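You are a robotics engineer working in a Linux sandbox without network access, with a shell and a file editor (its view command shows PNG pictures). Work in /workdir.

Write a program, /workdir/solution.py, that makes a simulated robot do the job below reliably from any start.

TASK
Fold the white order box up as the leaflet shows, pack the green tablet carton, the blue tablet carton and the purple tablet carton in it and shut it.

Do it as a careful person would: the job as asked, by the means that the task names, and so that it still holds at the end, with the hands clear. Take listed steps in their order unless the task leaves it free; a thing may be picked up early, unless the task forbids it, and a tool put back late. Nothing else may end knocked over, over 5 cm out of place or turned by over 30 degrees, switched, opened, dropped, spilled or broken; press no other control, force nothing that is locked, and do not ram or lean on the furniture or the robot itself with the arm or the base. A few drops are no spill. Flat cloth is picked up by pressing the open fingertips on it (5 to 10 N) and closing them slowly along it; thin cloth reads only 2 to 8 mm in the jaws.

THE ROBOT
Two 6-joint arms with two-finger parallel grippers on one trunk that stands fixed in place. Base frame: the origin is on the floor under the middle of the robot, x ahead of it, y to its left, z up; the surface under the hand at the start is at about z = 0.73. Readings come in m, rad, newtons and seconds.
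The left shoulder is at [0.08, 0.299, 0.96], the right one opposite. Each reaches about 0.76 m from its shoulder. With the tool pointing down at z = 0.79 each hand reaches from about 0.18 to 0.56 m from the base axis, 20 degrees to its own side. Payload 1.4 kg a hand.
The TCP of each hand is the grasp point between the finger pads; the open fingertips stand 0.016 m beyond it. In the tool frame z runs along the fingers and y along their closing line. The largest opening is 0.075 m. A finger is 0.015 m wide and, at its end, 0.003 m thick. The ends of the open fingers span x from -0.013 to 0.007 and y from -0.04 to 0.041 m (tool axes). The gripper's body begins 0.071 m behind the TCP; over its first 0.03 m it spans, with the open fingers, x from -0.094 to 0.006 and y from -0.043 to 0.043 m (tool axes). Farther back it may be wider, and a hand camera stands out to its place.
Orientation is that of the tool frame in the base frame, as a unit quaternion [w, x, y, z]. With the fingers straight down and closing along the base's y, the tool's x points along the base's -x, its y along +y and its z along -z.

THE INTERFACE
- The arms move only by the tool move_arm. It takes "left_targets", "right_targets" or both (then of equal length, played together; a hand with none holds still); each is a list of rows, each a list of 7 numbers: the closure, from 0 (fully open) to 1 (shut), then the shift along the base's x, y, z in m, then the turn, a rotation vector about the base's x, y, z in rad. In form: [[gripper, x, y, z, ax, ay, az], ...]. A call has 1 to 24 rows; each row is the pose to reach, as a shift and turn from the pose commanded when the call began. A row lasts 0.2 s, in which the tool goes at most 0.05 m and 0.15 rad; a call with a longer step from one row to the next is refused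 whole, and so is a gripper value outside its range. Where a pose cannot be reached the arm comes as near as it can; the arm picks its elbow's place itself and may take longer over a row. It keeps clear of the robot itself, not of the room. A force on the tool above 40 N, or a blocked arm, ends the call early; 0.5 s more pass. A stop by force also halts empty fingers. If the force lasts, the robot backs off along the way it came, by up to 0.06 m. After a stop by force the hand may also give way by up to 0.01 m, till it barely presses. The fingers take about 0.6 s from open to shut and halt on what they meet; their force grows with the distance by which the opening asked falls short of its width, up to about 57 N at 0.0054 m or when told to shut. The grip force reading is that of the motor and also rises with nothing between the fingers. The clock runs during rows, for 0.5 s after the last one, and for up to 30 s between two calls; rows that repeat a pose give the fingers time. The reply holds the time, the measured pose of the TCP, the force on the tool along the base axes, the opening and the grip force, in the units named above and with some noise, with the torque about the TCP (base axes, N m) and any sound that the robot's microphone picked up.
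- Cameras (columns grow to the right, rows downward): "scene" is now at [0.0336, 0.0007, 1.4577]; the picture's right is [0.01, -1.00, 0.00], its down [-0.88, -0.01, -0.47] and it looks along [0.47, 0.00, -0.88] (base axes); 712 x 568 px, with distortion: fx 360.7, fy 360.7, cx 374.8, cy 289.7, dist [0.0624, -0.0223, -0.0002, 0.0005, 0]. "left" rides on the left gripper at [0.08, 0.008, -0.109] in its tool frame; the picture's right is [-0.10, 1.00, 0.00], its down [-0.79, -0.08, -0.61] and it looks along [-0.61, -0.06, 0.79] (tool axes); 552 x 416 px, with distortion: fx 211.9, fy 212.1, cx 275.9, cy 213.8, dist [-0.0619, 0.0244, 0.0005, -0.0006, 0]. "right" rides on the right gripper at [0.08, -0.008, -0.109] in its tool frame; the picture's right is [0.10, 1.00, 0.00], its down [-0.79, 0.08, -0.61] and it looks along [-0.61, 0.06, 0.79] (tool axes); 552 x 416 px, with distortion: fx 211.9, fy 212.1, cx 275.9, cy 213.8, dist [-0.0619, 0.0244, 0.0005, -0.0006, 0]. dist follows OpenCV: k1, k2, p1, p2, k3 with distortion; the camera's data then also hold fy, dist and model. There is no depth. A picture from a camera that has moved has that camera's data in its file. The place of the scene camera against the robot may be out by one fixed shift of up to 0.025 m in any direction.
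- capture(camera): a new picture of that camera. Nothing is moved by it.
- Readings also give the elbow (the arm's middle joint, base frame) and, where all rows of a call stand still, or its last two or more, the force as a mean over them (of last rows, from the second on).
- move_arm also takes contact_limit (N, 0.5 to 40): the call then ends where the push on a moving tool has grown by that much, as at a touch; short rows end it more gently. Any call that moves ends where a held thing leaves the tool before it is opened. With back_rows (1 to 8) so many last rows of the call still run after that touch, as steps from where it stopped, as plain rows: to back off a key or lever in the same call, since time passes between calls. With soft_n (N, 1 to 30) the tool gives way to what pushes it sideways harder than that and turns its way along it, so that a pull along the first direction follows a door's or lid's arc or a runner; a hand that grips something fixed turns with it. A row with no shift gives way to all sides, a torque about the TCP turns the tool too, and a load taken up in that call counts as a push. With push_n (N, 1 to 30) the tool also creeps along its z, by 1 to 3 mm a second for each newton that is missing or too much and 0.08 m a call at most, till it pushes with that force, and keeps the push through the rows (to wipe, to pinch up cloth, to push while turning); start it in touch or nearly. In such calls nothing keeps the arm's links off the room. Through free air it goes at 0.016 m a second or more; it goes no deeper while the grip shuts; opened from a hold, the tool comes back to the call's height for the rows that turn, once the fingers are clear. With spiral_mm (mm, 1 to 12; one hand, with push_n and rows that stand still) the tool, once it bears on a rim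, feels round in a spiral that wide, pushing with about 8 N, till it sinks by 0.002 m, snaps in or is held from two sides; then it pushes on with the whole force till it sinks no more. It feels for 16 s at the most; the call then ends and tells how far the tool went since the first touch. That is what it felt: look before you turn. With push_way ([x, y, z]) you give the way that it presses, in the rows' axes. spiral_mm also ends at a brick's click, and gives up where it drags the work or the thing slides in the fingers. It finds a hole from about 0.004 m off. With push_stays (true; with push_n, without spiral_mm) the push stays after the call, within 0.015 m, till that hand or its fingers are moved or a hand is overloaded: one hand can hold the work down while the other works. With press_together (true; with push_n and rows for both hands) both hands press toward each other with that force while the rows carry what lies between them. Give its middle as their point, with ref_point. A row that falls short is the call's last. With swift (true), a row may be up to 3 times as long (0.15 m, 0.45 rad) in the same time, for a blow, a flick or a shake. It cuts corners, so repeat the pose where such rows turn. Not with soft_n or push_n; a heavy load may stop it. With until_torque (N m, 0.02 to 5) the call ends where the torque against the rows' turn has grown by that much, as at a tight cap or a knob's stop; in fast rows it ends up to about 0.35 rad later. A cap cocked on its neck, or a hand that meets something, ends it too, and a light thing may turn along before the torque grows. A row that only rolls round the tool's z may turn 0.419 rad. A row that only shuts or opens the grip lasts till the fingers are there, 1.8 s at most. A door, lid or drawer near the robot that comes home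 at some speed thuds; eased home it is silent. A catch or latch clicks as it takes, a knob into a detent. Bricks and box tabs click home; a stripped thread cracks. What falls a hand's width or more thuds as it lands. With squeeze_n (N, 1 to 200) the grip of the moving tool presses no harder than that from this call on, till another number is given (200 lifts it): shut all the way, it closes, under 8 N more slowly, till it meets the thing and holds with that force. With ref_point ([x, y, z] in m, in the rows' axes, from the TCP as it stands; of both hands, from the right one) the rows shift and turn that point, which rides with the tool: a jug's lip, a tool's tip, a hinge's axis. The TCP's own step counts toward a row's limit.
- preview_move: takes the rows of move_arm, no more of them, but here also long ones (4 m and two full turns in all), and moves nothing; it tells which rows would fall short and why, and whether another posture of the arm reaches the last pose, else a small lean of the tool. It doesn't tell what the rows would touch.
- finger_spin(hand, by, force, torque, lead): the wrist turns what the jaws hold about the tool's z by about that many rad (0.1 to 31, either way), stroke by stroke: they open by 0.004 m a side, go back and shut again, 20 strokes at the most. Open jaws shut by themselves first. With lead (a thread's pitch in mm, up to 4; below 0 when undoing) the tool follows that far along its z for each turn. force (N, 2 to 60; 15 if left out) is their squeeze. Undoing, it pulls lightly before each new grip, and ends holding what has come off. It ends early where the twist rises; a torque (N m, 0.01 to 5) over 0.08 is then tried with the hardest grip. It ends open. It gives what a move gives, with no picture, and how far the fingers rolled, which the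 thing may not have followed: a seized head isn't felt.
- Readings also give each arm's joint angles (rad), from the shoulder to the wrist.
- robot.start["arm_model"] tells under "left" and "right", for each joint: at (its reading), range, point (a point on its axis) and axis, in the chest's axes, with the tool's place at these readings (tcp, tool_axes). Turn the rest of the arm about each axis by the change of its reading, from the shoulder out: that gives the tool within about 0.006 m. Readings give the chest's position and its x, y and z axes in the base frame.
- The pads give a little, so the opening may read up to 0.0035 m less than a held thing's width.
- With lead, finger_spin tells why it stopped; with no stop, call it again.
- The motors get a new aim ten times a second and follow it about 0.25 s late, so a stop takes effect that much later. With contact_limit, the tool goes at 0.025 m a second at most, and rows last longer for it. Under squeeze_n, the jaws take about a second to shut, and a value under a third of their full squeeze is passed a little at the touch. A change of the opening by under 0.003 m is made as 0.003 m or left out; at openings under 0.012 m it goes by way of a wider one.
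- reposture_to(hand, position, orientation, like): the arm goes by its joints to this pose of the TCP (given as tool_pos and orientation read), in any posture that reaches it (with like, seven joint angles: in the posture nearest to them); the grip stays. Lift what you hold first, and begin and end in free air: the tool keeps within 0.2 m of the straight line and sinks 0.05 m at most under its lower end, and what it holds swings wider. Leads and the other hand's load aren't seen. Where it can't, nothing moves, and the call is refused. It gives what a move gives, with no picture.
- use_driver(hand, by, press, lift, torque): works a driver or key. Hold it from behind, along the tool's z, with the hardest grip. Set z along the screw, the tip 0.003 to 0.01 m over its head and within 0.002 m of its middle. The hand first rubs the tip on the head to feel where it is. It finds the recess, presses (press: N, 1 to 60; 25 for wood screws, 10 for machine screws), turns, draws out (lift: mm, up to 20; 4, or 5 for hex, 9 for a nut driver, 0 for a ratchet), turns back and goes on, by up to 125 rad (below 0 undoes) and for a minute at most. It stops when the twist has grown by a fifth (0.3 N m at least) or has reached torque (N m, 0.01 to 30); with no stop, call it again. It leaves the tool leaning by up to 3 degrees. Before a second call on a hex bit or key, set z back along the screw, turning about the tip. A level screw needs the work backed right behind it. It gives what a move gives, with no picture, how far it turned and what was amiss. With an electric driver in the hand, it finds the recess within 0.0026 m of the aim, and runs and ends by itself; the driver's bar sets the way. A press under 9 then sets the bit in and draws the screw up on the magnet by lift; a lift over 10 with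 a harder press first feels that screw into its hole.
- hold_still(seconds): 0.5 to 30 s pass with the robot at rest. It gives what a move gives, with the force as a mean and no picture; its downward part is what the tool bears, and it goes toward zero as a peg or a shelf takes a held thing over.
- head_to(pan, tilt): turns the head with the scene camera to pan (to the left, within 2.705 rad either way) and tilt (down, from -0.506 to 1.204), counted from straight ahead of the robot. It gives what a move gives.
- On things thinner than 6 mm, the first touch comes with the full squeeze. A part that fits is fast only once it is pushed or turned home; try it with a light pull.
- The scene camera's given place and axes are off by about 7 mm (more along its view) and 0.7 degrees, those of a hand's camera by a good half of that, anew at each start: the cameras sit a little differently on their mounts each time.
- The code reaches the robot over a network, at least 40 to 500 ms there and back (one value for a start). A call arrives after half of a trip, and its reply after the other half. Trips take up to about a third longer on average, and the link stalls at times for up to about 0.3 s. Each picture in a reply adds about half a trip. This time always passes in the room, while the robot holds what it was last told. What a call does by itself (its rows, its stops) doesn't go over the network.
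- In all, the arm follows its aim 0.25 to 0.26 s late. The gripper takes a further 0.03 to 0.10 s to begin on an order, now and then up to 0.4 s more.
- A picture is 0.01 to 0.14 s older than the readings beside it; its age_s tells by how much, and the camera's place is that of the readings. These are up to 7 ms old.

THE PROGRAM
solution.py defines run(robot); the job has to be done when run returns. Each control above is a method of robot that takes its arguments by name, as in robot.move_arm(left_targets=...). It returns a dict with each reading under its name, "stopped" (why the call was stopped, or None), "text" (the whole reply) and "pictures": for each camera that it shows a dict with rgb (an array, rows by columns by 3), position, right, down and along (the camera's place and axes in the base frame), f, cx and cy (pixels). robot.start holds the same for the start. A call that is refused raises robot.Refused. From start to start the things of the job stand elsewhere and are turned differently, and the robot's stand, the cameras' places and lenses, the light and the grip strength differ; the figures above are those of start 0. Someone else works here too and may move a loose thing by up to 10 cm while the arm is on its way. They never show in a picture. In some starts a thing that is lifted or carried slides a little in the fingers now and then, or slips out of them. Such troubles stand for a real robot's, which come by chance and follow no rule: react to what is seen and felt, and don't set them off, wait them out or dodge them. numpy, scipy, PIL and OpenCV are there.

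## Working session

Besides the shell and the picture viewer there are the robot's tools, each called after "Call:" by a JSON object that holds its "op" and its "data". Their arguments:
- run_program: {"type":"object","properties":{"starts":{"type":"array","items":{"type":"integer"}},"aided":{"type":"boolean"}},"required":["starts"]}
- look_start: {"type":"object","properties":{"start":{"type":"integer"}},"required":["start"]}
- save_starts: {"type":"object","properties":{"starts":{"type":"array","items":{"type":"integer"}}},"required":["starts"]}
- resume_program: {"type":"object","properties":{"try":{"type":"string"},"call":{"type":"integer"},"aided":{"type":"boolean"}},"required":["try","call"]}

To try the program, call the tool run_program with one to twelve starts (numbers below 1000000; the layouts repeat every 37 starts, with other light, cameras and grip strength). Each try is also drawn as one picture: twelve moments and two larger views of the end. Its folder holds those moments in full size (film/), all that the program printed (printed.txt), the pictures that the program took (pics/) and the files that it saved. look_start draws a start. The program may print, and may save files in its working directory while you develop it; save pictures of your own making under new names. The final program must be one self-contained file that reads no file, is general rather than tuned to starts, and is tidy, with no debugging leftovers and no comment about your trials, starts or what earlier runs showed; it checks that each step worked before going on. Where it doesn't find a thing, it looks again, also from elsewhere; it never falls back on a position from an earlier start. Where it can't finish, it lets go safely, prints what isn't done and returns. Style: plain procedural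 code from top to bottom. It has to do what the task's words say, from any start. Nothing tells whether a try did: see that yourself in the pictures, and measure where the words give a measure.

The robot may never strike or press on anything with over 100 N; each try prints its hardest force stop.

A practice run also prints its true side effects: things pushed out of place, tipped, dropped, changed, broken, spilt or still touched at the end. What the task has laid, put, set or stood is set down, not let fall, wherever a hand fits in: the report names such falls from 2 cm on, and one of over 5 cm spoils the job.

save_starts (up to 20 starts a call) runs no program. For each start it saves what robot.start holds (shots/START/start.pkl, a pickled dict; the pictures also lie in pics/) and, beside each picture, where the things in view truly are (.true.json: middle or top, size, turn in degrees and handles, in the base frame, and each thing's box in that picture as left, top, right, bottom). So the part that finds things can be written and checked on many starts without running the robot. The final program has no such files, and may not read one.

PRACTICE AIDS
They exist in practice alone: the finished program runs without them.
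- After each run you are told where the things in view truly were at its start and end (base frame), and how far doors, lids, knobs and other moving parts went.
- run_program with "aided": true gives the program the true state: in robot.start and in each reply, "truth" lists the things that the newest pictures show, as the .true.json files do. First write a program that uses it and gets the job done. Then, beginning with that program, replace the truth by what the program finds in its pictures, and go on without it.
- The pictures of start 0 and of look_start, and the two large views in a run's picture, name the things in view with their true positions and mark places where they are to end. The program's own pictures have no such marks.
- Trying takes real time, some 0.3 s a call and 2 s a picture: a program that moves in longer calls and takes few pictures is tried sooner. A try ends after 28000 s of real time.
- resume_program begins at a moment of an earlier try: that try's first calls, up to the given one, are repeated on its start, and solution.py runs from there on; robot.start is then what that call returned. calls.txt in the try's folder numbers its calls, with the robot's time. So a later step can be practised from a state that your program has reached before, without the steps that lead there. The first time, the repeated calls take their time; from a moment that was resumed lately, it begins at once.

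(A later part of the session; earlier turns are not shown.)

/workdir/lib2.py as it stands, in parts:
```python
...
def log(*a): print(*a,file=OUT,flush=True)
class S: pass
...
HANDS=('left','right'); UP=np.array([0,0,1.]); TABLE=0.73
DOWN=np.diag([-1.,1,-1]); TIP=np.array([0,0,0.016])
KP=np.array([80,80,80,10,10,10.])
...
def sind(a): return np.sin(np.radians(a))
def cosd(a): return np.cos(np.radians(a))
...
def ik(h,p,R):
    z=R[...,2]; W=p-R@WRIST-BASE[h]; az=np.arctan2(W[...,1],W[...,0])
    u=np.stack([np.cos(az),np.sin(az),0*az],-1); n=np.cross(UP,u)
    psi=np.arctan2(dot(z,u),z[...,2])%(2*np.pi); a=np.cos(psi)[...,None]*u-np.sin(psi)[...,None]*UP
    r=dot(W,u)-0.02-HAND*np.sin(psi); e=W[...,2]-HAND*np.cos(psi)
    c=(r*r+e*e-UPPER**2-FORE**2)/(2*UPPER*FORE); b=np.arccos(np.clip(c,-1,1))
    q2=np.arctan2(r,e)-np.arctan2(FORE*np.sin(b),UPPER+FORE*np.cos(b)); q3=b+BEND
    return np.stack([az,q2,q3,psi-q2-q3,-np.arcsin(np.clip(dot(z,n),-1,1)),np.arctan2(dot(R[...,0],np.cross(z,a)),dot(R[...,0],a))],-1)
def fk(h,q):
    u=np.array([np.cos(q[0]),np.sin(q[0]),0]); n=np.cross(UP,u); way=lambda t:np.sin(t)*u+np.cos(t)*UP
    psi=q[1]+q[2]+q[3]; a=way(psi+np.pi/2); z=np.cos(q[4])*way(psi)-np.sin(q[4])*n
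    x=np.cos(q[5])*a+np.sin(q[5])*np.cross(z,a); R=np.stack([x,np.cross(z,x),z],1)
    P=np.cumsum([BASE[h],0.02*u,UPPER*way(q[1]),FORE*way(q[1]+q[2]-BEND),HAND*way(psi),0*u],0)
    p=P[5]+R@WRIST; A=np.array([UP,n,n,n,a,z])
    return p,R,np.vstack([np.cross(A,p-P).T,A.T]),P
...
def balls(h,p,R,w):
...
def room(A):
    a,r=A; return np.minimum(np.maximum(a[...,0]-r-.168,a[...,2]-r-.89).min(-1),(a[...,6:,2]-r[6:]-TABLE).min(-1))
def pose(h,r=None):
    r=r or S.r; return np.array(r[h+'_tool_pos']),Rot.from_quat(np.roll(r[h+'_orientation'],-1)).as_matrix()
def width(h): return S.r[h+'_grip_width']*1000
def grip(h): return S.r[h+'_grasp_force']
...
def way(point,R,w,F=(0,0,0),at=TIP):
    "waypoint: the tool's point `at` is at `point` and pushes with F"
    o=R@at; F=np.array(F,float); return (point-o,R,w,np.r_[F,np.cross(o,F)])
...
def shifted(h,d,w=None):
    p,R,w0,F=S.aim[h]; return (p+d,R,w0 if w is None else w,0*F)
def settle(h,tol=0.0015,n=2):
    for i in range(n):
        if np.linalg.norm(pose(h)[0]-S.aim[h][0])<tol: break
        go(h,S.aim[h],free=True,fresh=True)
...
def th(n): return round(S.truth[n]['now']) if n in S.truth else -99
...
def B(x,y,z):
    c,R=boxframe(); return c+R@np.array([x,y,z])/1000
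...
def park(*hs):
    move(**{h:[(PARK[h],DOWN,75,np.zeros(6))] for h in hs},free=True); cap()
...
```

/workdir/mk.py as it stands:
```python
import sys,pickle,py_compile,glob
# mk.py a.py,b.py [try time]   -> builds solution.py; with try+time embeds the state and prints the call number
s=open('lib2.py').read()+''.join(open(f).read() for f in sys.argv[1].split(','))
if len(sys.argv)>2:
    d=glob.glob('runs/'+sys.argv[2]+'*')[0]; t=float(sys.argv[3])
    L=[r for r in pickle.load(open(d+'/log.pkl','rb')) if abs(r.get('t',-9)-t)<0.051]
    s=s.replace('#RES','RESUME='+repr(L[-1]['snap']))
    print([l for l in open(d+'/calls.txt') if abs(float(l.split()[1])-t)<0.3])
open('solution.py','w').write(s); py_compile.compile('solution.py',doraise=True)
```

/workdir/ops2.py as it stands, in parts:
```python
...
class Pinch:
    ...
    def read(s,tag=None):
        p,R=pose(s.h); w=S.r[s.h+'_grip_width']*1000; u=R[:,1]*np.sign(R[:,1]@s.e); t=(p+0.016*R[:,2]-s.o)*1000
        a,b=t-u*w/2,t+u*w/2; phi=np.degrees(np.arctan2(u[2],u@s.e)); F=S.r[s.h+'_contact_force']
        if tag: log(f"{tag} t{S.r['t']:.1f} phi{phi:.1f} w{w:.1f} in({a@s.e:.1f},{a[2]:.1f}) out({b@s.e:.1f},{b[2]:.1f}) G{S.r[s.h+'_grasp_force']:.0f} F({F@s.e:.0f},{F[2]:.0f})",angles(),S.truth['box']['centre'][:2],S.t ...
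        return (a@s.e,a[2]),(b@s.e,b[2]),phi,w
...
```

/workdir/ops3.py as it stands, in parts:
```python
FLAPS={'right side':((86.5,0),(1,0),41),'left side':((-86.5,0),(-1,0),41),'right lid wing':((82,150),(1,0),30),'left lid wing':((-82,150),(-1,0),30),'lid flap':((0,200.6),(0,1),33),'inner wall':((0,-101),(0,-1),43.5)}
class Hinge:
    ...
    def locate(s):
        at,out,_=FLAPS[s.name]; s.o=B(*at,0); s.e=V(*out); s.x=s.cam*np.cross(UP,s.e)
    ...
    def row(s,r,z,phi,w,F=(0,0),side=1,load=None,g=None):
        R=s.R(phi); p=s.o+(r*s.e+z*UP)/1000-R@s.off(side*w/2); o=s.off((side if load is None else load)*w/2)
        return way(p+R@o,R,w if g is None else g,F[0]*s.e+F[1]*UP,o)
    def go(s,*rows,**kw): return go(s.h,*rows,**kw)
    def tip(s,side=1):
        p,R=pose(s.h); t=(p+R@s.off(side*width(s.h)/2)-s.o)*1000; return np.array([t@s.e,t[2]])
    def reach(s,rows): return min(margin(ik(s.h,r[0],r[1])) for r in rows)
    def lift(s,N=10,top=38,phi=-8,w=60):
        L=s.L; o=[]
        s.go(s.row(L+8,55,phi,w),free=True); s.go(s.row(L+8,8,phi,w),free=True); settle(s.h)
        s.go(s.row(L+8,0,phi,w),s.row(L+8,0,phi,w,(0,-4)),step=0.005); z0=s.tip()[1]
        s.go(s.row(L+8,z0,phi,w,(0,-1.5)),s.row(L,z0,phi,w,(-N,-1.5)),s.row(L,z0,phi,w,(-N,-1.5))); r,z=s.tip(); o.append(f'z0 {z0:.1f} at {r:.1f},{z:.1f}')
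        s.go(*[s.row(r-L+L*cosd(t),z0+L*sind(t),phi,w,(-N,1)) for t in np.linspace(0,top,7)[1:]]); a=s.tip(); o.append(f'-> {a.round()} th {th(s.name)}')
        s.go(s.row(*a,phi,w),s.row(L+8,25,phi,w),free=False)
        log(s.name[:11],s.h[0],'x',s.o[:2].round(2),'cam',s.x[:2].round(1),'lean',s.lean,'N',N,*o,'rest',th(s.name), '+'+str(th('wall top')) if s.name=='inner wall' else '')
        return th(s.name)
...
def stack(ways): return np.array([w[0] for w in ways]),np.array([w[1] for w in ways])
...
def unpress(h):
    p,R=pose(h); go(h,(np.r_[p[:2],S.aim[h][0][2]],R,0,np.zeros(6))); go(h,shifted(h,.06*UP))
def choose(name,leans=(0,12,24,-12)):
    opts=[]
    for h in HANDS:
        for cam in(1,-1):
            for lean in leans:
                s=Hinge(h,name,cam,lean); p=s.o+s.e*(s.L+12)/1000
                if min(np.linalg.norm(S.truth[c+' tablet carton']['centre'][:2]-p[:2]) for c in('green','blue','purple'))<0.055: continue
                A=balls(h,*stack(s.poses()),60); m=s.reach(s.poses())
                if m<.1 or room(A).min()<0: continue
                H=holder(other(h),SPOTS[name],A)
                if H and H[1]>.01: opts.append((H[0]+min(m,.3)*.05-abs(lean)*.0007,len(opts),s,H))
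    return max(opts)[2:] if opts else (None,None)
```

Call:
{"op": "run_program", "data": {"starts": [4,13,19,15], "aided": true}}

```text
start 4: the program ran to its end; ended at 99 s after 70 calls; force stops 0; side effects: none; picture: runs/024_start4/film.png
truly, at the start (base frame, m): white order box middle [0.359, 0.01, 0.731], turned -93.0 degrees; green tablet carton middle [0.303, 0.261, 0.738], turned -142.0 degrees; white order box inside top [0.361, 0.01, 0.733], turned -93.0 degrees; blue tablet carton middle [0.516, 0.186, 0.738], turned -15.0 degrees; purple tablet carton middle [0.472, -0.189, 0.738], turned 132.0 degrees; white order box right front ear middle [0.275, -0.093, 0.731], turned to -0.0 degrees (shut 90.0, open 0.0); white order box right side middle [0.354, -0.097, 0.731], turned to 0.0 degrees (shut 90.0, open 0.0); white order box right back ear middle [0.43, -0.1, 0.731], turned to 0.0 degrees (shut 90.0, open 0.0); white order box front wall middle [0.282, 0.014, 0.731], turned to -0.0 degrees (shut 90.0, open 0.0); white order box wall top middle [0.258, 0.015, 0.731], turned to -0.0 degrees (shut 90.0, open 0.0); white order box inner wall middle [0.234, 0.016, 0.731], turned to 0.0 degrees (shut 90.0, open 0.0); white order box back wall middle [0.436, 0.006, 0.731], turned to -0.0 degrees (shut 90.0, open 0.0); white order box left front ear middle [0.286, 0.121, 0.731], turned to -0.0 degrees (shut 90.0, open 0.0); white order box left side middle [0.364, 0.117, 0.731], turned to 0.0 degrees (shut 90.0, open 0.0); white order box right lid wing middle [0.506, -0.094, 0.731], turned to 0.0 degrees (shut 90.0, open 0.0); white order box lid middle [0.508, 0.003, 0.731], turned to -0.0 degrees (shut 90.0, open 0.0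)
truly, at the end (base frame, m): white order box middle [0.352, 0.087, 0.732], turned -93.0 degrees; green tablet carton middle [0.303, 0.261, 0.738], turned -142.0 degrees; white order box inside top [0.353, 0.087, 0.733], turned -93.0 degrees; blue tablet carton middle [0.515, 0.215, 0.738], turned -3.0 degrees; purple tablet carton middle [0.472, -0.189, 0.738], turned 132.0 degrees; grooved post middle [0.393, -0.374, 0.794], turned -90.0 degrees; grooved post middle [0.393, -0.43, 0.794], turned -90.0 degrees; white order box left side middle [0.357, 0.193, 0.735], turned to 10.8 degrees (shut 90.0, open 0.0); white order box left front ear middle [0.278, 0.197, 0.735], turned to 0.0 degrees (shut 90.0, open 0.0); grooved post middle [0.393, -0.486, 0.794], turned -90.0 degrees; peg board middle [0.393, -0.43, 0.744], turned -90.0 degrees; white order box left back ear middle [0.433, 0.19, 0.735], turned to 0.0 degrees (shut 90.0, open 0.0); battery middle [0.503, -0.423, 0.755], turned -90.0 degrees; white order box front wall middle [0.275, 0.09, 0.732], turned to 0.0 degrees (shut 90.0, open 0.0); white order box left lid wing middle [0.508, 0.176, 0.732], turned to 1.3 degrees (shut 90.0, open 0.0); white order box wall top middle [0.251, 0.091, 0.732], turned to 0.0 degrees (shut 90.0, open 0.0)
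truly, parts that move: white order box right front ear turns from 90 (shut) to 0 (open) degrees: -0 at the start, -0 to -0 on the way, -0 at the end; white order box right side turns from 90 (shut) to 0 (open) degrees: 0 at the start, 0 to 8.7 on the way, 8.7 at the end; white order box right back ear turns from 90 (shut) to 0 (open) degrees: 0 at the start, 0 to 0 on the way, -0 at the end; white order box front wall turns from 90 (shut) to 0 (open) degrees: -0 at the start, -0 to 0.1 on the way, 0 at the end; white order box wall top turns from 90 (shut) to 0 (open) degrees: -0 at the start, -0 to -0 on the way, 0 at the end; white order box inner wall turns from 90 (shut) to 0 (open) degrees: 0 at the start, 0 to 0 on the way, -0 at the end; white order box back wall turns from 90 (shut) to 0 (open) degrees: -0 at the start, -0.2 to -0 on the way, -0 at the end; white order box left front ear turns from 90 (shut) to 0 (open) degrees: -0 at the start, -0 to -0 on the way, 0 at the end

start 13: the program ran to its end; ended at 85 s after 71 calls; force stops 0; side effects: none; picture: runs/024_start13/film.png
truly, at the start (base frame, m): white order box middle [0.382, 0.03, 0.731], turned 170.0 degrees; green tablet carton middle [0.351, 0.243, 0.738], turned 105.0 degrees; white order box inside top [0.381, 0.028, 0.733], turned 170.0 degrees; blue tablet carton middle [0.487, 0.234, 0.738], turned -141.0 degrees; purple tablet carton middle [0.524, -0.239, 0.738], turned -83.0 degrees; white order box lid middle [0.356, -0.117, 0.731], turned to -0.0 degrees (shut 90.0, open 0.0); white order box inner wall middle [0.403, 0.152, 0.731], turned to 0.0 degrees (shut 90.0, open 0.0); white order box right lid wing middle [0.26, -0.103, 0.731], turned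 to 0.0 degrees (shut 90.0, open 0.0); white order box wall top middle [0.399, 0.129, 0.731], turned to -0.0 degrees (shut 90.0, open 0.0); white order box front wall middle [0.395, 0.106, 0.731], turned to -0.0 degrees (shut 90.0, open 0.0); white order box lid flap middle [0.344, -0.184, 0.731], turned to 0.0 degrees (shut 90.0, open 0.0); white order box right front ear middle [0.29, 0.126, 0.731], turned to -0.0 degrees (shut 90.0, open 0.0); white order box back wall middle [0.368, -0.046, 0.731], turned to -0.0 degrees (shut 90.0, open 0.0); white order box right back ear middle [0.263, -0.027, 0.731], turned to 0.0 degrees (shut 90.0, open 0.0); white order box left lid wing middle [0.451, -0.136, 0.731], turned to 0.0 degrees (shut 90.0, open 0.0); white order box right side middle [0.276, 0.048, 0.731], turned to 0.0 degrees (shut 90.0, open 0.0)
truly, at the end (base frame, m): white order box middle [0.386, 0.031, 0.731], turned 168.0 degrees; green tablet carton middle [0.351, 0.243, 0.738], turned 105.0 degrees; white order box inside top [0.386, 0.03, 0.733], turned 168.0 degrees; blue tablet carton middle [0.487, 0.234, 0.738], turned -141.0 degrees; purple tablet carton middle [0.524, -0.239, 0.738], turned -83.0 degrees; white order box back wall middle [0.369, -0.044, 0.731], turned to -0.0 degrees (shut 90.0, open 0.0); white order box lid middle [0.354, -0.114, 0.731], turned to 0.0 degrees (shut 90.0, open 0.0); white order box right lid wing middle [0.259, -0.096, 0.732], turned to 0.2 degrees (shut 90.0, open 0.0); white order box right back ear middle [0.265, -0.02, 0.734], turned to 0.1 degrees (shut 90.0, open 0.0); white order box lid flap middle [0.339, -0.18, 0.732], turned to 0.1 degrees (shut 90.0, open 0.0); white order box left back ear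 middle [0.474, -0.066, 0.732], turned to 0.4 degrees (shut 90.0, open 0.0); white order box left lid wing middle [0.448, -0.138, 0.732], turned to 0.2 degrees (shut 90.0, open 0.0); white order box right side middle [0.282, 0.054, 0.734], turned to 7.4 degrees (shut 90.0, open 0.0); white order box left side middle [0.491, 0.008, 0.732], turned to 0.1 degrees (shut 90.0, open 0.0); white order box front wall middle [0.403, 0.107, 0.732], turned to 0.0 degrees (shut 90.0, open 0.0); white order box wall top middle [0.408, 0.13, 0.732], turned to -0.0 degrees (shut 90.0, open 0.0)
truly, parts that move: white order box lid turns from 90 (shut) to 0 (open) degrees: -0 at the start, -0.1 to -0 on the way, 0 at the end; white order box inner wall turns from 90 (shut) to 0 (open) degrees: 0 at the start, 0 to 0 on the way, -0 at the end; white order box right lid wing turns from 90 (shut) to 0 (open) degrees: 0 at the start, 0 to 0.2 on the way, 0.2 at the end; white order box wall top turns from 90 (shut) to 0 (open) degrees: -0 at the start, -0 to -0 on the way, -0 at the end; white order box front wall turns from 90 (shut) to 0 (open) degrees: -0 at the start, -0 to -0 on the way, 0 at the end; white order box lid flap turns from 90 (shut) to 0 (open) degrees: 0 at the start, 0 to 0.1 on the way, 0.1 at the end; white order box right front ear turns from 90 (shut) to 0 (open) degrees: -0 at the start, -0 to -0 on the way, -0 at the end; white order box back wall turns from 90 (shut) to 0 (open) degrees: -0 at the start, -0 to 0.3 on the way, -0 at the end

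start 19: the program ran to its end; ended at 20 s after 14 calls; force stops 0; side effects: order box is still touched; picture: runs/024_start19/film.png
truly, at the start (base frame, m): white order box middle [0.448, -0.062, 0.731], turned 109.0 degrees; green tablet carton middle [0.465, 0.147, 0.738], turned -99.0 degrees; white order box inside top [0.447, -0.062, 0.733], turned 109.0 degrees; blue tablet carton middle [0.281, 0.147, 0.738], turned -48.0 degrees; purple tablet carton middle [0.275, -0.292, 0.738], turned 58.0 degrees; white order box right back ear middle [0.341, 0.014, 0.731], turned to 0.0 degrees (shut 90.0, open 0.0); white order box right side middle [0.413, 0.04, 0.731], turned to 0.0 degrees (shut 90.0, open 0.0); white order box right lid wing middle [0.273, -0.02, 0.731], turned to 0.0 degrees (shut 90.0, open 0.0); white order box lid middle [0.307, -0.11, 0.731], turned to -0.0 degrees (shut 90.0, open 0.0); white order box lid flap middle [0.243, -0.132, 0.731], turned to 0.0 degrees (shut 90.0, open 0.0); white order box right front ear middle [0.488, 0.065, 0.731], turned to -0.0 degrees (shut 90.0, open 0.0); white order box back wall middle [0.375, -0.087, 0.731], turned to -0.0 degrees (shut 90.0, open 0.0); white order box left lid wing middle [0.336, -0.203, 0.731], turned to 0.0 degrees (shut 90.0, open 0.0); white order box left back ear middle [0.411, -0.188, 0.731], turned to 0.0 degrees (shut 90.0, open 0.0); white order box left side middle [0.483, -0.163, 0.731], turned to 0.0 degrees (shut 90.0, open 0.0); white order box front wall middle [0.521, -0.036, 0.731], turned to -0.0 degrees (shut 90.0, open 0.0)
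truly, at the end (base frame, m): white order box middle [0.448, -0.061, 0.731], turned 109.0 degrees; green tablet carton middle [0.465, 0.147, 0.738], turned -99.0 degrees; white order box inside top [0.446, -0.062, 0.733], turned 109.0 degrees; blue tablet carton middle [0.281, 0.147, 0.738], turned -48.0 degrees; purple tablet carton middle [0.275, -0.292, 0.738], turned 58.0 degrees; white order box left back ear middle [0.411, -0.187, 0.732], turned to 0.2 degrees (shut 90.0, open 0.0); white order box left side middle [0.483, -0.163, 0.732], turned to 0.2 degrees (shut 90.0, open 0.0); white order box back wall middle [0.375, -0.086, 0.731], turned to 0.2 degrees (shut 90.0, open 0.0); white order box front wall middle [0.521, -0.036, 0.732], turned to -0.0 degrees (shut 90.0, open 0.0); white order box left lid wing middle [0.336, -0.202, 0.732], turned to -0.0 degrees (shut 90.0, open 0.0); white order box lid middle [0.307, -0.11, 0.732], turned to -0.0 degrees (shut 90.0, open 0.0); white order box left front ear middle [0.558, -0.137, 0.732], turned to -0.0 degrees (shut 90.0, open 0.0); white order box wall top middle [0.544, -0.028, 0.732], turned to -0.0 degrees (shut 90.0, open 0.0); white order box inner wall middle [0.566, -0.021, 0.732], turned to -0.0 degrees (shut 90.0, open 0.0); white order box right back ear middle [0.341, 0.015, 0.732], turned to 0.1 degrees (shut 90.0, open 0.0); white order box right side middle [0.413, 0.04, 0.732], turned to 0.0 degrees (shut 90.0, open 0.0)
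truly, parts that move: white order box right back ear turns from 90 (shut) to 0 (open) degrees: 0 at the start, 0 to 0.1 on the way, 0.1 at the end; white order box right side turns from 90 (shut) to 0 (open) degrees: 0 at the start, 0 to 0 on the way, 0 at the end; white order box right lid wing turns from 90 (shut) to 0 (open) degrees: 0 at the start, 0 to 0 on the way, -0 at the end; white order box lid turns from 90 (shut) to 0 (open) degrees: -0 at the start, -0 to -0 on the way, -0 at the end; white order box lid flap turns from 90 (shut) to 0 (open) degrees: 0 at the start, 0 to 0 on the way, 0 at the end; white order box right front ear turns from 90 (shut) to 0 (open) degrees: -0 at the start, -0 to -0 on the way, -0 at the end; white order box back wall turns from 90 (shut) to 0 (open) degrees: -0 at the start, -0 to 0.2 on the way, 0.2 at the end; white order box left lid wing turns from 90 (shut) to 0 (open) degrees: 0 at the start, 0 to 0 on the way, -0 at the end

start 15: the program ran to its end; ended at 93 s after 58 calls; force stops 0; side effects: order box is still touched; picture: runs/024_start15/film.png
truly, at the start (base frame, m): white order box middle [0.378, -0.134, 0.731], turned -22.0 degrees; green tablet carton middle [0.292, 0.143, 0.738], turned 137.0 degrees; white order box inside top [0.378, -0.132, 0.733], turned -22.0 degrees; blue tablet carton middle [0.591, 0.115, 0.738], turned 101.0 degrees; purple tablet carton middle [0.437, -0.378, 0.738], turned -48.0 degrees; white order box wall top middle [0.34, -0.228, 0.731], turned to -0.0 degrees (shut 90.0, open 0.0); white order box front wall middle [0.349, -0.205, 0.731], turned to -0.0 degrees (shut 90.0, open 0.0); white order box inner wall middle [0.331, -0.249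, 0.731], turned to 0.0 degrees (shut 90.0, open 0.0); white order box left lid wing middle [0.344, 0.043, 0.731], turned to 0.0 degrees (shut 90.0, open 0.0); white order box left front ear middle [0.249, -0.167, 0.731], turned to -0.0 degrees (shut 90.0, open 0.0); white order box left back ear middle [0.307, -0.023, 0.731], turned to 0.0 degrees (shut 90.0, open 0.0); white order box right front ear middle [0.448, -0.247, 0.731], turned to -0.0 degrees (shut 90.0, open 0.0); white order box left side middle [0.278, -0.094, 0.731], turned to 0.0 degrees (shut 90.0, open 0.0); white order box lid middle [0.433, 0.005, 0.731], turned to -0.0 degrees (shut 90.0, open 0.0); white order box lid flap middle [0.458, 0.068, 0.731], turned to 0.0 degrees (shut 90.0, open 0.0); white order box right side middle [0.477, -0.173, 0.731], turned to 0.0 degrees (shut 90.0, open 0.0)
truly, at the end (base frame, m): white order box middle [0.39, -0.142, 0.731], turned -25.0 degrees; green tablet carton middle [0.292, 0.143, 0.738], turned 137.0 degrees; white order box inside top [0.39, -0.14, 0.733], turned -25.0 degrees; blue tablet carton middle [0.591, 0.115, 0.738], turned 101.0 degrees; purple tablet carton middle [0.437, -0.378, 0.738], turned -48.0 degrees; white order box right front ear middle [0.454, -0.258, 0.732], turned to 0.4 degrees (shut 90.0, open 0.0); white order box right side middle [0.487, -0.186, 0.732], turned to 1.1 degrees (shut 90.0, open 0.0); white order box front wall middle [0.358, -0.212, 0.732], turned to 0.4 degrees (shut 90.0, open 0.0); white order box wall top middle [0.348, -0.234, 0.732], turned to -0.0 degrees (shut 90.0, open 0.0); white order box inner wall middle [0.338, -0.255, 0.732], turned to -0.0 degrees (shut 90.0, open 0.0); white order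 box right back ear middle [0.519, -0.117, 0.732], turned to 0.6 degrees (shut 90.0, open 0.0); white order box back wall middle [0.422, -0.072, 0.731], turned to -0.0 degrees (shut 90.0, open 0.0); white order box left front ear middle [0.26, -0.169, 0.732], turned to 0.2 degrees (shut 90.0, open 0.0); white order box left side middle [0.292, -0.098, 0.732], turned to 0.0 degrees (shut 90.0, open 0.0); white order box right lid wing middle [0.541, -0.044, 0.732], turned to 0.0 degrees (shut 90.0, open 0.0); white order box lid middle [0.452, -0.006, 0.732], turned to 0.0 degrees (shut 90.0, open 0.0)
truly, parts that move: white order box wall top turns from 90 (shut) to 0 (open) degrees: -0 at the start, -0 to -0 on the way, -0 at the end; white order box front wall turns from 90 (shut) to 0 (open) degrees: -0 at the start, -0 to 0.4 on the way, 0.4 at the end; white order box inner wall turns from 90 (shut) to 0 (open) degrees: 0 at the start, 0 to 0 on the way, -0 at the end; white order box left lid wing turns from 90 (shut) to 0 (open) degrees: 0 at the start, 0 to 0 on the way, 0 at the end; white order box left front ear turns from 90 (shut) to 0 (open) degrees: -0 at the start, -0 to 0.2 on the way, 0.2 at the end; white order box left back ear turns from 90 (shut) to 0 (open) degrees: 0 at the start, 0 to 0.3 on the way, 0.3 at the end; white order box right front ear turns from 90 (shut) to 0 (open) degrees: -0 at the start, -0 to 0.4 on the way, 0.4 at the end; white order box left side turns from 90 (shut) to 0 (open) degrees: 0 at the start, -0.1 to 0.3 on the way, 0 at the end
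```

```bash
cd /workdir && grep -hv holder runs/024_start*/log.txt | cut -c1-220
```

```text
right side l x [0.3  0.05] cam [0.2 1. ] lean 0 N 10 z0 1.8 at 39.9,3.3 -> [33. 22.] th 25 rest 7 
   STOP 44.4  ['right hand out of reach, approached as far as the arm can: row 13 (row 13: the arm would meet the other arm; short by 0.008 m and 0.035 rad)']
   STOP 45.2  ['right hand out of reach, approached as far as the arm can: row 1 (row 1: the arm would meet the other arm; short by 0.021 m and 0.052 rad)']
   STOP 49.5  ['right hand out of reach, approached as far as the arm can: row 1 (row 1: the arm would meet the other arm; short by 0.012 m and 0.017 rad)']
   STOP 50.3  ['right hand out of reach, approached as far as the arm can: row 1 (row 1: the arm would meet the other arm; short by 0.029 m and 0.105 rad)']
   STOP 51.1  ['right hand out of reach, approached as far as the arm can: row 1 (row 1: the arm would meet the other arm; short by 0.022 m and 0.105 rad)']
right lid w r x [ 0.28 -0.1 ] cam [-0.2 -1. ] lean 0 N 10 z0 1.8 at 33.8,2.2 -> [34.  2.] th 0 rest 0 
   STOP 51.9  ['right hand out of reach, approached as far as the arm can: row 1 (row 1: the arm would meet the other arm; short by 0.026 m and 0.052 rad)']
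   STOP 52.6  ['right hand out of reach, approached as far as the arm can: row 1 (row 1: the arm would meet the other arm; short by 0.022 m and 0.087 rad)']
   STOP 53.4  ['right hand out of reach, approached as far as the arm can: row 1 (row 1: the arm would meet the other arm; short by 0.013 m and 0.07 rad)']
   STOP 54.2  ['right hand out of reach, approached as far as the arm can: row 1 (row 1: the arm would meet the other arm; short by 0.021 m and 0.105 rad)']
   STOP 55.0  ['right hand out of reach, approached as far as the arm can: row 1 (row 1: the arm would meet the other arm; short by 0.028 m and 0.105 rad)']
   STOP 55.8  ['right hand out of reach, approached as far as the arm can: row 1 (row 1: the arm would meet the other arm; short by 0.021 m and 0.105 rad)']
right lid w r x [ 0.28 -0.1 ] cam [-0.2 -1. ] lean 0 N 14 z0 2.2 at 33.6,2.2 -> [34.  2.] th 0 rest 0 
   STOP 56.6  ['right hand out of reach, approached as far as the arm can: row 1 (row 1: the arm would meet the other arm; short by 0.027 m and 0.052 rad)']
   STOP 57.3  ['right hand out of reach, approached as far as the arm can: row 1 (row 1: the arm would meet the other arm; short by 0.021 m and 0.087 rad)']
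   STOP 58.1  ['right hand out of reach, approached as far as the arm can: row 1 (row 1: the arm would meet the other arm; short by 0.012 m and 0.07 rad)']
   STOP 58.9  ['right hand out of reach, approached as far as the arm can: row 1 (row 1: the arm would meet the other arm; short by 0.018 m and 0.105 rad)']
   STOP 59.7  ['right hand out of reach, approached as far as the arm can: row 1 (row 1: the arm would meet the other arm; short by 0.034 m and 0.122 rad)']
   STOP 60.5  ['right hand out of reach, approached as far as the arm can: row 1 (row 1: the arm would meet the other arm; short by 0.022 m and 0.105 rad)']
right lid w r x [ 0.28 -0.1 ] cam [-0.2 -1. ] lean 0 N 7 z0 2.3 at 33.6,2.3 -> [34.  2.] th 0 rest 0 
   STOP 61.2  ['right hand out of reach, approached as far as the arm can: row 1 (row 1: the arm would meet the other arm; short by 0.032 m and 0.035 rad)']
   STOP 64.9 stopped in row 4 (left hand): the arm was blocked (arm near the other arm); the commanded  ['left hand out of reach, approached as far as the arm can: row 4 (row 4: the arm would meet the other arm; short by
   STOP 67.1  ['left hand out of reach, approached as far as the arm can: row 7 (row 7: the arm would meet the other arm; short by 0.002 m and 0.087 rad)']
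   STOP 67.9  ['left hand out of reach, approached as far as the arm can: row 1 (row 1: the arm would meet the other arm; short by 0.017 m and 0.105 rad)']
   STOP 68.7  ['left hand out of reach, approached as far as the arm can: row 1 (row 1: the arm would meet the other arm; short by 0.02 m and 0.122 rad)']
   STOP 70.0  ['right hand out of reach, approached as far as the arm can: row 1 (row 1: the arm would meet the other arm; short by 0.023 m and 0.07 rad)']
   STOP 70.8  ['right hand out of reach, approached as far as the arm can: row 1 (row 1: the arm would meet the other arm; short by 0.023 m and 0.07 rad)']
   STOP 71.5  ['right hand out of reach, approached as far as the arm can: row 1 (row 1: the arm would meet the other arm; short by 0.005 m and 0.035 rad)']
   STOP 72.3  ['right hand out of reach, approached as far as the arm can: row 1 (row 1: the arm would meet the other arm; short by 0.023 m and 0.07 rad)']
   STOP 73.1  ['right hand out of reach, approached as far as the arm can: row 1 (row 1: the arm would meet the other arm; short by 0.007 m and 0.087 rad)']
   STOP 73.9  ['right hand out of reach, approached as far as the arm can: row 1 (row 1: the arm would meet the other arm; short by 0.004 m and 0.105 rad)']
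left lid wi r x [ 0.44 -0.13] cam [-0.2 -1. ] lean 0 N 10 z0 25.0 at -126.4,25.0 -> [-126.   25.] th 0 rest 0 
   STOP 74.7  ['right hand out of reach, approached as far as the arm can: row 1 (row 1: the arm would meet the other arm; short by 0.023 m and 0.07 rad)']
   STOP 75.5  ['right hand out of reach, approached as far as the arm can: row 1 (row 1: the arm would meet the other arm; short by 0.024 m and 0.07 rad)']
   STOP 76.2  ['right hand out of reach, approached as far as the arm can: row 1 (row 1: the arm would meet the other arm; short by 0.005 m and 0.035 rad)']
   STOP 77.0  ['right hand out of reach, approached as far as the arm can: row 1 (row 1: the arm would meet the other arm; short by 0.023 m and 0.07 rad)']
   STOP 77.8  ['right hand out of reach, approached as far as the arm can: row 1 (row 1: the arm would meet the other arm; short by 0.01 m and 0.087 rad)']
   STOP 78.6  ['right hand out of reach, approached as far as the arm can: row 1 (row 1: the arm would meet the other arm; short by 0.004 m and 0.105 rad)']
left lid wi r x [ 0.44 -0.13] cam [-0.2 -1. ] lean 0 N 14 z0 24.9 at -126.5,24.9 -> [-127.   25.] th 0 rest 0 
   STOP 79.4  ['right hand out of reach, approached as far as the arm can: row 1 (row 1: the arm would meet the other arm; short by 0.023 m and 0.07 rad)']
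   STOP 80.2  ['right hand out of reach, approached as far as the arm can: row 1 (row 1: the arm would meet the other arm; short by 0.024 m and 0.07 rad)']
   STOP 80.9  ['right hand out of reach, approached as far as the arm can: row 1 (row 1: the arm would meet the other arm; short by 0.005 m and 0.035 rad)']
   STOP 81.7  ['right hand out of reach, approached as far as the arm can: row 1 (row 1: the arm would meet the other arm; short by 0.022 m and 0.07 rad)']
   STOP 82.5  ['right hand out of reach, approached as far as the arm can: row 1 (row 1: the arm would meet the other arm; short by 0.011 m and 0.14 rad)']
   STOP 83.3  ['right hand out of reach, approached as far as the arm can: row 1 (row 1: the arm would meet the other arm; short by 0.004 m and 0.105 rad)']
left lid wi r x [ 0.44 -0.13] cam [-0.2 -1. ] lean 0 N 7 z0 24.8 at -126.6,24.7 -> [-127.   25.] th 0 rest 0 
UNREACH left [ 0.3675 -0.0837  0.8557] [-0.7   1.36  0.24  1.64  0.37 -1.03]
,H[3][:,2].round(1))
                                 ~~~~~~~^^^^^^^^^^^^
  File "solution.py", line 186, in unpress
    p,R=pose(h); go(h,(np.r_[p[:2],S.aim[h][0][2]],R,0,np.zeros(6))); go(h,shifted(h,.06*UP))
                                                                      ~~^^^^^^^^^^^^^^^^^^^^^
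  File "solution.py", line 111, in go
    def go(h,*ways,**kw): return move(**{h:list(ways)},**kw)
                                 ~~~~^^^^^^^^^^^^^^^^^^^^^^^
  File "solution.py", line 86, in move
    if margin(q)<0: log('UNREACH',h,p,q.round(2)); raise RuntimeError('unreachable')
                                                   ^^^^^^^^^^^^^^^^^^^^^^^^^^^^^^^^^
RuntimeError: unreachable

right side r x [ 0.46 -0.17] cam [-0.4 -0.9] lean 12 N 10 z0 -1.6 at 32.5,-0.7 -> [-52.  21.] th 0 rest 0 
right side r x [ 0.46 -0.17] cam [-0.4 -0.9] lean 12 N 14 z0 -1.5 at 31.2,-1.0 -> [-85.  23.] th 1 rest 1 
right side r x [ 0.46 -0.17] cam [-0.4 -0.9] lean 12 N 7 z0 -1.4 at 34.5,-0.5 -> [-25.  20.] th 1 rest 1 
   STOP 82.3 stopped in row 6 (left hand): the arm was blocked (hand on something outside); the command []
left side l x [ 0.3  -0.11] cam [0.4 0.9] lean 24 N 10 z0 6.1 at 42.1,7.5 -> [40. 17.] th 0 rest 0 
   STOP 92.5  ['left hand out of reach, approached as far as the arm can: row 6 (row 6: the arm would meet the other arm; short by 0.02 m and 0.035 rad)']
UNREACH left [ 0.4756 -0.1794  0.831 ] [-0.85  1.39  0.24  1.04  0.28  1.15]
~~~~~^^^
  File "solution.py", line 165, in lift
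    s.go(s.row(*a,phi,w),s.row(L+8,25,phi,w),free=False)
    ~~~~^^^^^^^^^^^^^^^^^^^^^^^^^^^^^^^^^^^^^^^^^^^^^^^^
  File "solution.py", line 155, in go
    def go(s,*rows,**kw): return go(s.h,*rows,**kw)
                                 ~~^^^^^^^^^^^^^^^^
  File "solution.py", line 111, in go
    def go(h,*ways,**kw): return move(**{h:list(ways)},**kw)
                                 ~~~~^^^^^^^^^^^^^^^^^^^^^^^
  File "solution.py", line 86, in move
    if margin(q)<0: log('UNREACH',h,p,q.round(2)); raise RuntimeError('unreachable')
                                                   ^^^^^^^^^^^^^^^^^^^^^^^^^^^^^^^^^
RuntimeError: unreachable

UNREACH left [ 0.4617 -0.0969  0.8064] [-0.75  1.4   0.24  1.28 -0.12 -1.08]
~~~~~^^^
  File "solution.py", line 165, in lift
    s.go(s.row(*a,phi,w),s.row(L+8,25,phi,w),free=False)
    ~~~~^^^^^^^^^^^^^^^^^^^^^^^^^^^^^^^^^^^^^^^^^^^^^^^^
  File "solution.py", line 155, in go
    def go(s,*rows,**kw): return go(s.h,*rows,**kw)
                                 ~~^^^^^^^^^^^^^^^^
  File "solution.py", line 111, in go
    def go(h,*ways,**kw): return move(**{h:list(ways)},**kw)
                                 ~~~~^^^^^^^^^^^^^^^^^^^^^^^
  File "solution.py", line 86, in move
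    if margin(q)<0: log('UNREACH',h,p,q.round(2)); raise RuntimeError('unreachable')
                                                   ^^^^^^^^^^^^^^^^^^^^^^^^^^^^^^^^^
RuntimeError: unreachable

right side r x [ 0.35 -0.08] cam [-1.   0.1] lean 0 N 10 z0 -0.3 at 40.0,0.5 -> [-29.  44.] th 9 rest 9 
left side l x [0.36 0.1 ] cam [-1.   0.1] lean 0 N 10 z0 -0.2 at 36.8,0.2 -> [16. 28.] th 11 rest 11 
   STOP 69.7 stopped in row 6 (right hand): the arm was blocked; the commanded pose is now the measured []
right lid w r x [ 0.5  -0.08] cam [-1.   0.1] lean 24 N 10 z0 -2.4 at 28.4,-1.7 -> [-14.  35.] th 0 rest 0 
right lid w r x [ 0.5  -0.08] cam [-1.   0.1] lean 24 N 14 z0 -2.5 at -50.4,12.6 -> [-128.   56.] th 1 rest 1 
right lid w r x [ 0.5  -0.04] cam [-1.   0.1] lean 24 N 7 z0 -1.7 at 15.7,0.6 -> [-5. 14.] th 17 rest 1 
```

```bash
cd /workdir
python3 - <<'E'
s=open('/workdir/ops3.py').read()
a=s.index("    def lift("); b=s.index("SPOTS=")
s=s[:a]+'''    def force(s,F,f=22):
        J=fk(s.h,ik(s.h,*s.row(0,0,0,60)[:2]))[2][:3]; return min(f,0.10/np.linalg.norm(J@(J[2]/KP)))
    def pry_ok(s,top=30): return s.reach([s.row(s.L+7,z,-7,75) for z in(0,55)]+[s.row(s.L-72,z,top,55,side=-1) for z in(0,15)])
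    def shape(s,d,phi,up):
        a=np.degrees(np.arcsin(min(1,(up+d*sind(phi))/s.L))); return s.L*cosd(a)+d*cosd(phi),phi+a
    def release(s,phi,w=75):
        ri=s.tip(-1)[0]; F=(0,-s.f)
        s.go(*[s.row(ri,s.zi,phi,x,F,side=-1) for x in np.linspace(width(s.h),w,4)[1:]],squeeze_n=200)
        s.go(s.row(ri,s.zi,min(phi,12),w,F,side=-1)); ri=s.tip(-1)[0]; s.go(s.row(ri,s.zi,min(phi,12),w,side=-1),s.row(ri,s.zi+12,min(phi,12),w,side=-1))
    def pry(s,sq=24,top=24,push=4):
        L=s.L; o=[]; f=s.f=s.force(22)
        s.go(s.row(L+8,40,-7,75),free=True,squeeze_n=200); s.go(s.row(L+8,8,-7,75),free=True); settle(s.h)
        s.go(s.row(L+8,0,-7,75),s.row(L+8,0,-7,75,(0,-4)),step=0.005); z0=s.tip()[1]; s.zi=z0+3
        s.go(s.row(L+8,z0,-7,75,(0,-2)),s.row(L-5,z0,-7,75,(-1.5,-2)),step=0.004); r,z=s.tip(); o.append(f'f{f:.0f} z0 {z0:.1f} slid {r:.1f}')
        s.go(s.row(r,z0,-2.3,75,(0,-f),load=0.5),squeeze_n=sq)
        rows=[s.row(r,z0,-2.3,w,(-push*k,-f),load=l,g=g) for l,w,g,k in((0,73,71,.5),(-.5,71,68,1),(-1,70,65,1))]
        for i,ph in enumerate(np.linspace(0,top,8)):
            d=69-L-.7*i; w,t=s.shape(d,ph,1); rows.append(s.row(r-L-d,s.zi,ph,w,(-push,-f),side=-1,g=w-7))
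        s.go(*rows); o.append(f'th{th(s.name)} w{width(s.h):.0f}/{w:.0f} G{grip(s.h):.0f} ri{s.tip(-1)[0]:.0f}')
        s.release(top)
        log(s.name[:11],s.h[0],s.o[:2].round(2),'lean',s.lean,*o,'rest',s.angle()); return s.angle()
    def angle(s): return th(s.name)+(th('wall top') if s.name=='inner wall' else 0)
    def stroke(s,top,final,push=4,dmax=42):
        L=s.L; rest=s.angle(); s.locate(); d=min(dmax,69-L*cosd(rest)); F=(-push,-s.f); o=[]
        s.go(s.row(-d,s.zi+12,2,75,side=-1),free=True); settle(s.h)
        s.go(s.row(-d,s.zi,2,75,side=-1),s.row(-d,s.zi,2,75,(0,-s.f),side=-1),step=0.005); ri=s.tip(-1)[0]
        up=L*sind(rest)-3; rows=[]
        for ph in np.linspace(2,top,7):
            w,t=s.shape(d,ph,up); rows.append(s.row(ri,s.zi,ph,w,F,side=-1,g=w-3))
        s.go(*rows,squeeze_n=12); o.append(f'd{d:.0f} ri{ri:.0f} [th{s.angle()}/{t:.0f} w{width(s.h):.0f}/{w:.0f} G{grip(s.h):.0f} ri{s.tip(-1)[0]:.0f}]')
        if t-top>33:
            w=width(s.h); wp=d*cosd(top)+1.5; wf=(d*sind(final)+1.5+1.5*cosd(final))/sind(final-top) if final>top+90 else wp
            for a,b,sq in((w,(w+wp)/2,12),((w+wp)/2,wp,16),(wp,wf,26)):
                if a-b<3: continue
                s.go(*[s.row(ri,s.zi,top,x,F,side=-1) for x in np.linspace(a,b,int((a-b)/4)+2)[1:]],squeeze_n=sq); o.append(f'[th{s.angle()} w{width(s.h):.0f}/{b:.0f} G{grip(s.h):.0f} ri{s.tip(-1)[0]:.0f}]')
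        s.release(top); log('   stroke',*o,'rest',s.angle()); return s.angle()
'''+s[b:s.index("def choose")]
s+='''def choose(name,top,leans=(-4,)):
    opts=[]
    for h in HANDS:
        for cam in(1,-1):
            for lean in leans:
                s=Hinge(h,name,cam,lean); p=s.o+s.e*(s.L+12)/1000
                if min(np.linalg.norm(S.truth[c+' tablet carton']['centre'][:2]-p[:2]) for c in('green','blue','purple'))<0.055: continue
                m=s.pry_ok(top)
                if m>.08 and room(balls(h,*stack([s.row(s.L+8,0,-7,75),s.row(-40,3,top,50,side=-1)]),60)).min()>0: opts.append((m,len(opts),s))
    return max(opts)[2] if opts else None
'''
open('/workdir/ops3.py','w').write(s)
E
cat > e6.py <<'E'
def bp(): b=S.truth['box']; return np.array([*b['centre'][:2],b['yaw']])
def drag(h,at,f):
    R=DOWN; p=B(*at,3); go(h,way(p+.06*UP,R,0),free=True); go(h,way(p+.008*UP,R,0),free=True); go(h,way(p,R,0),way(p,R,0,-f*UP),step=.005)
    for d in((-.04,0,0),(.04,0,0),(0,-.04,0),(0,.04,0)):
        b0=bp(); p0=pose(h)[0]; d=np.array(d); p=p+d; go(h,way(p,R,0,-f*UP+f*.4*d/.04),step=.01)
        log('drag',f,d,'hand',((pose(h)[0]-p0)*1000).round(),'box',(bp()-b0)*[1000,1000,1],'F',S.r[h+'_contact_force'])
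    unpress(h)
def main():
    park('left','right'); n=0
    for name in FLAPS:
        top,final=(32,122) if 'side' in name else (28,170) if name=='inner wall' else (25,157)
        s=choose(name,top)
        if s:
            for i in range(3):
                s.locate()
                if s.pry()>3: break
            else: go(s.h,shifted(s.h,.04*UP)); park(s.h); continue
            for i in range(3):
                if s.stroke(top,final,dmax=38 if name=='inner wall' else 42)>60: break
            go(s.h,shifted(s.h,.04*UP)); park(s.h); n+=1
    if abs(bp()[2]+93)<5: drag('right',(0,30),6)
E
python3 mk.py ops3.py,e6.py; for n in 4 10 13 19 15; do python3 mock.py $n 2>&1 | tail -3;  cut -c1-40 /tmp/mock/log.txt | uniq; done; python3 mock.py 4 "right side=20" "left side=20"; cut -c1-150 /tmp/mock/log.txt | head -4
```

```text
mock ok 68 calls 118 s
left side l [0.36 0.1 ] lean -4 f22 z0 0
inner wall l [0.26 0.02] lean -4 f22 z0 
drag 6 [-0.04  0.    0.  ] hand [-40.   
drag 6 [0.04 0.   0.  ] hand [40. -0.  0
drag 6 [ 0.   -0.04  0.  ] hand [ -0. -4
drag 6 [0.   0.04 0.  ] hand [ 0. 40.  0
mock ok 59 calls 104 s
right lid w r [ 0.31 -0.03] lean -4 f22 
lid flap r [ 0.27 -0.11] lean -4 f22 z0 
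mock ok 146 calls 252 s
left side l [0.47 0.01] lean -4 f22 z0 0
right lid w r [ 0.28 -0.1 ] lean -4 f22 
left lid wi r [ 0.44 -0.13] lean -4 f22 
lid flap r [ 0.35 -0.17] lean -4 f22 z0 
inner wall l [0.4  0.13] lean -4 f22 z0 
mock ok 88 calls 151 s
right lid w r [ 0.28 -0.03] lean -4 f22 
left lid wi r [ 0.33 -0.19] lean -4 f22 
lid flap r [ 0.26 -0.13] lean -4 f22 z0 
mock ok 117 calls 200 s
right side r [ 0.46 -0.17] lean -4 f22 z
left side r [ 0.3 -0.1] lean -4 f22 z0 -
left lid wi l [0.36 0.04] lean -4 f22 z0
inner wall r [ 0.34 -0.23] lean -4 f22 z
mock ok 74 calls 128 s
left side l [0.36 0.1 ] lean -4 f22 z0 0.0 slid 36.0 th20 w54/61 G10 ri-25 rest 20
   stroke d30 ri-30 [th20/74 w54/57 G10 ri-29] [th20 w40/40 G10 ri-30] [th20 w27/27 G10 ri-30] rest 20
   stroke d30 ri-30 [th20/74 w54/57 G10 ri-29] [th20 w40/40 G10 ri-30] [th20 w27/27 G10 ri-30] rest 20
   stroke d30 ri-30 [th20/74 w54/57 G10 ri-29] [th20 w40/40 G10 ri-30] [th20 w27/27 G10 ri-30] rest 20
```

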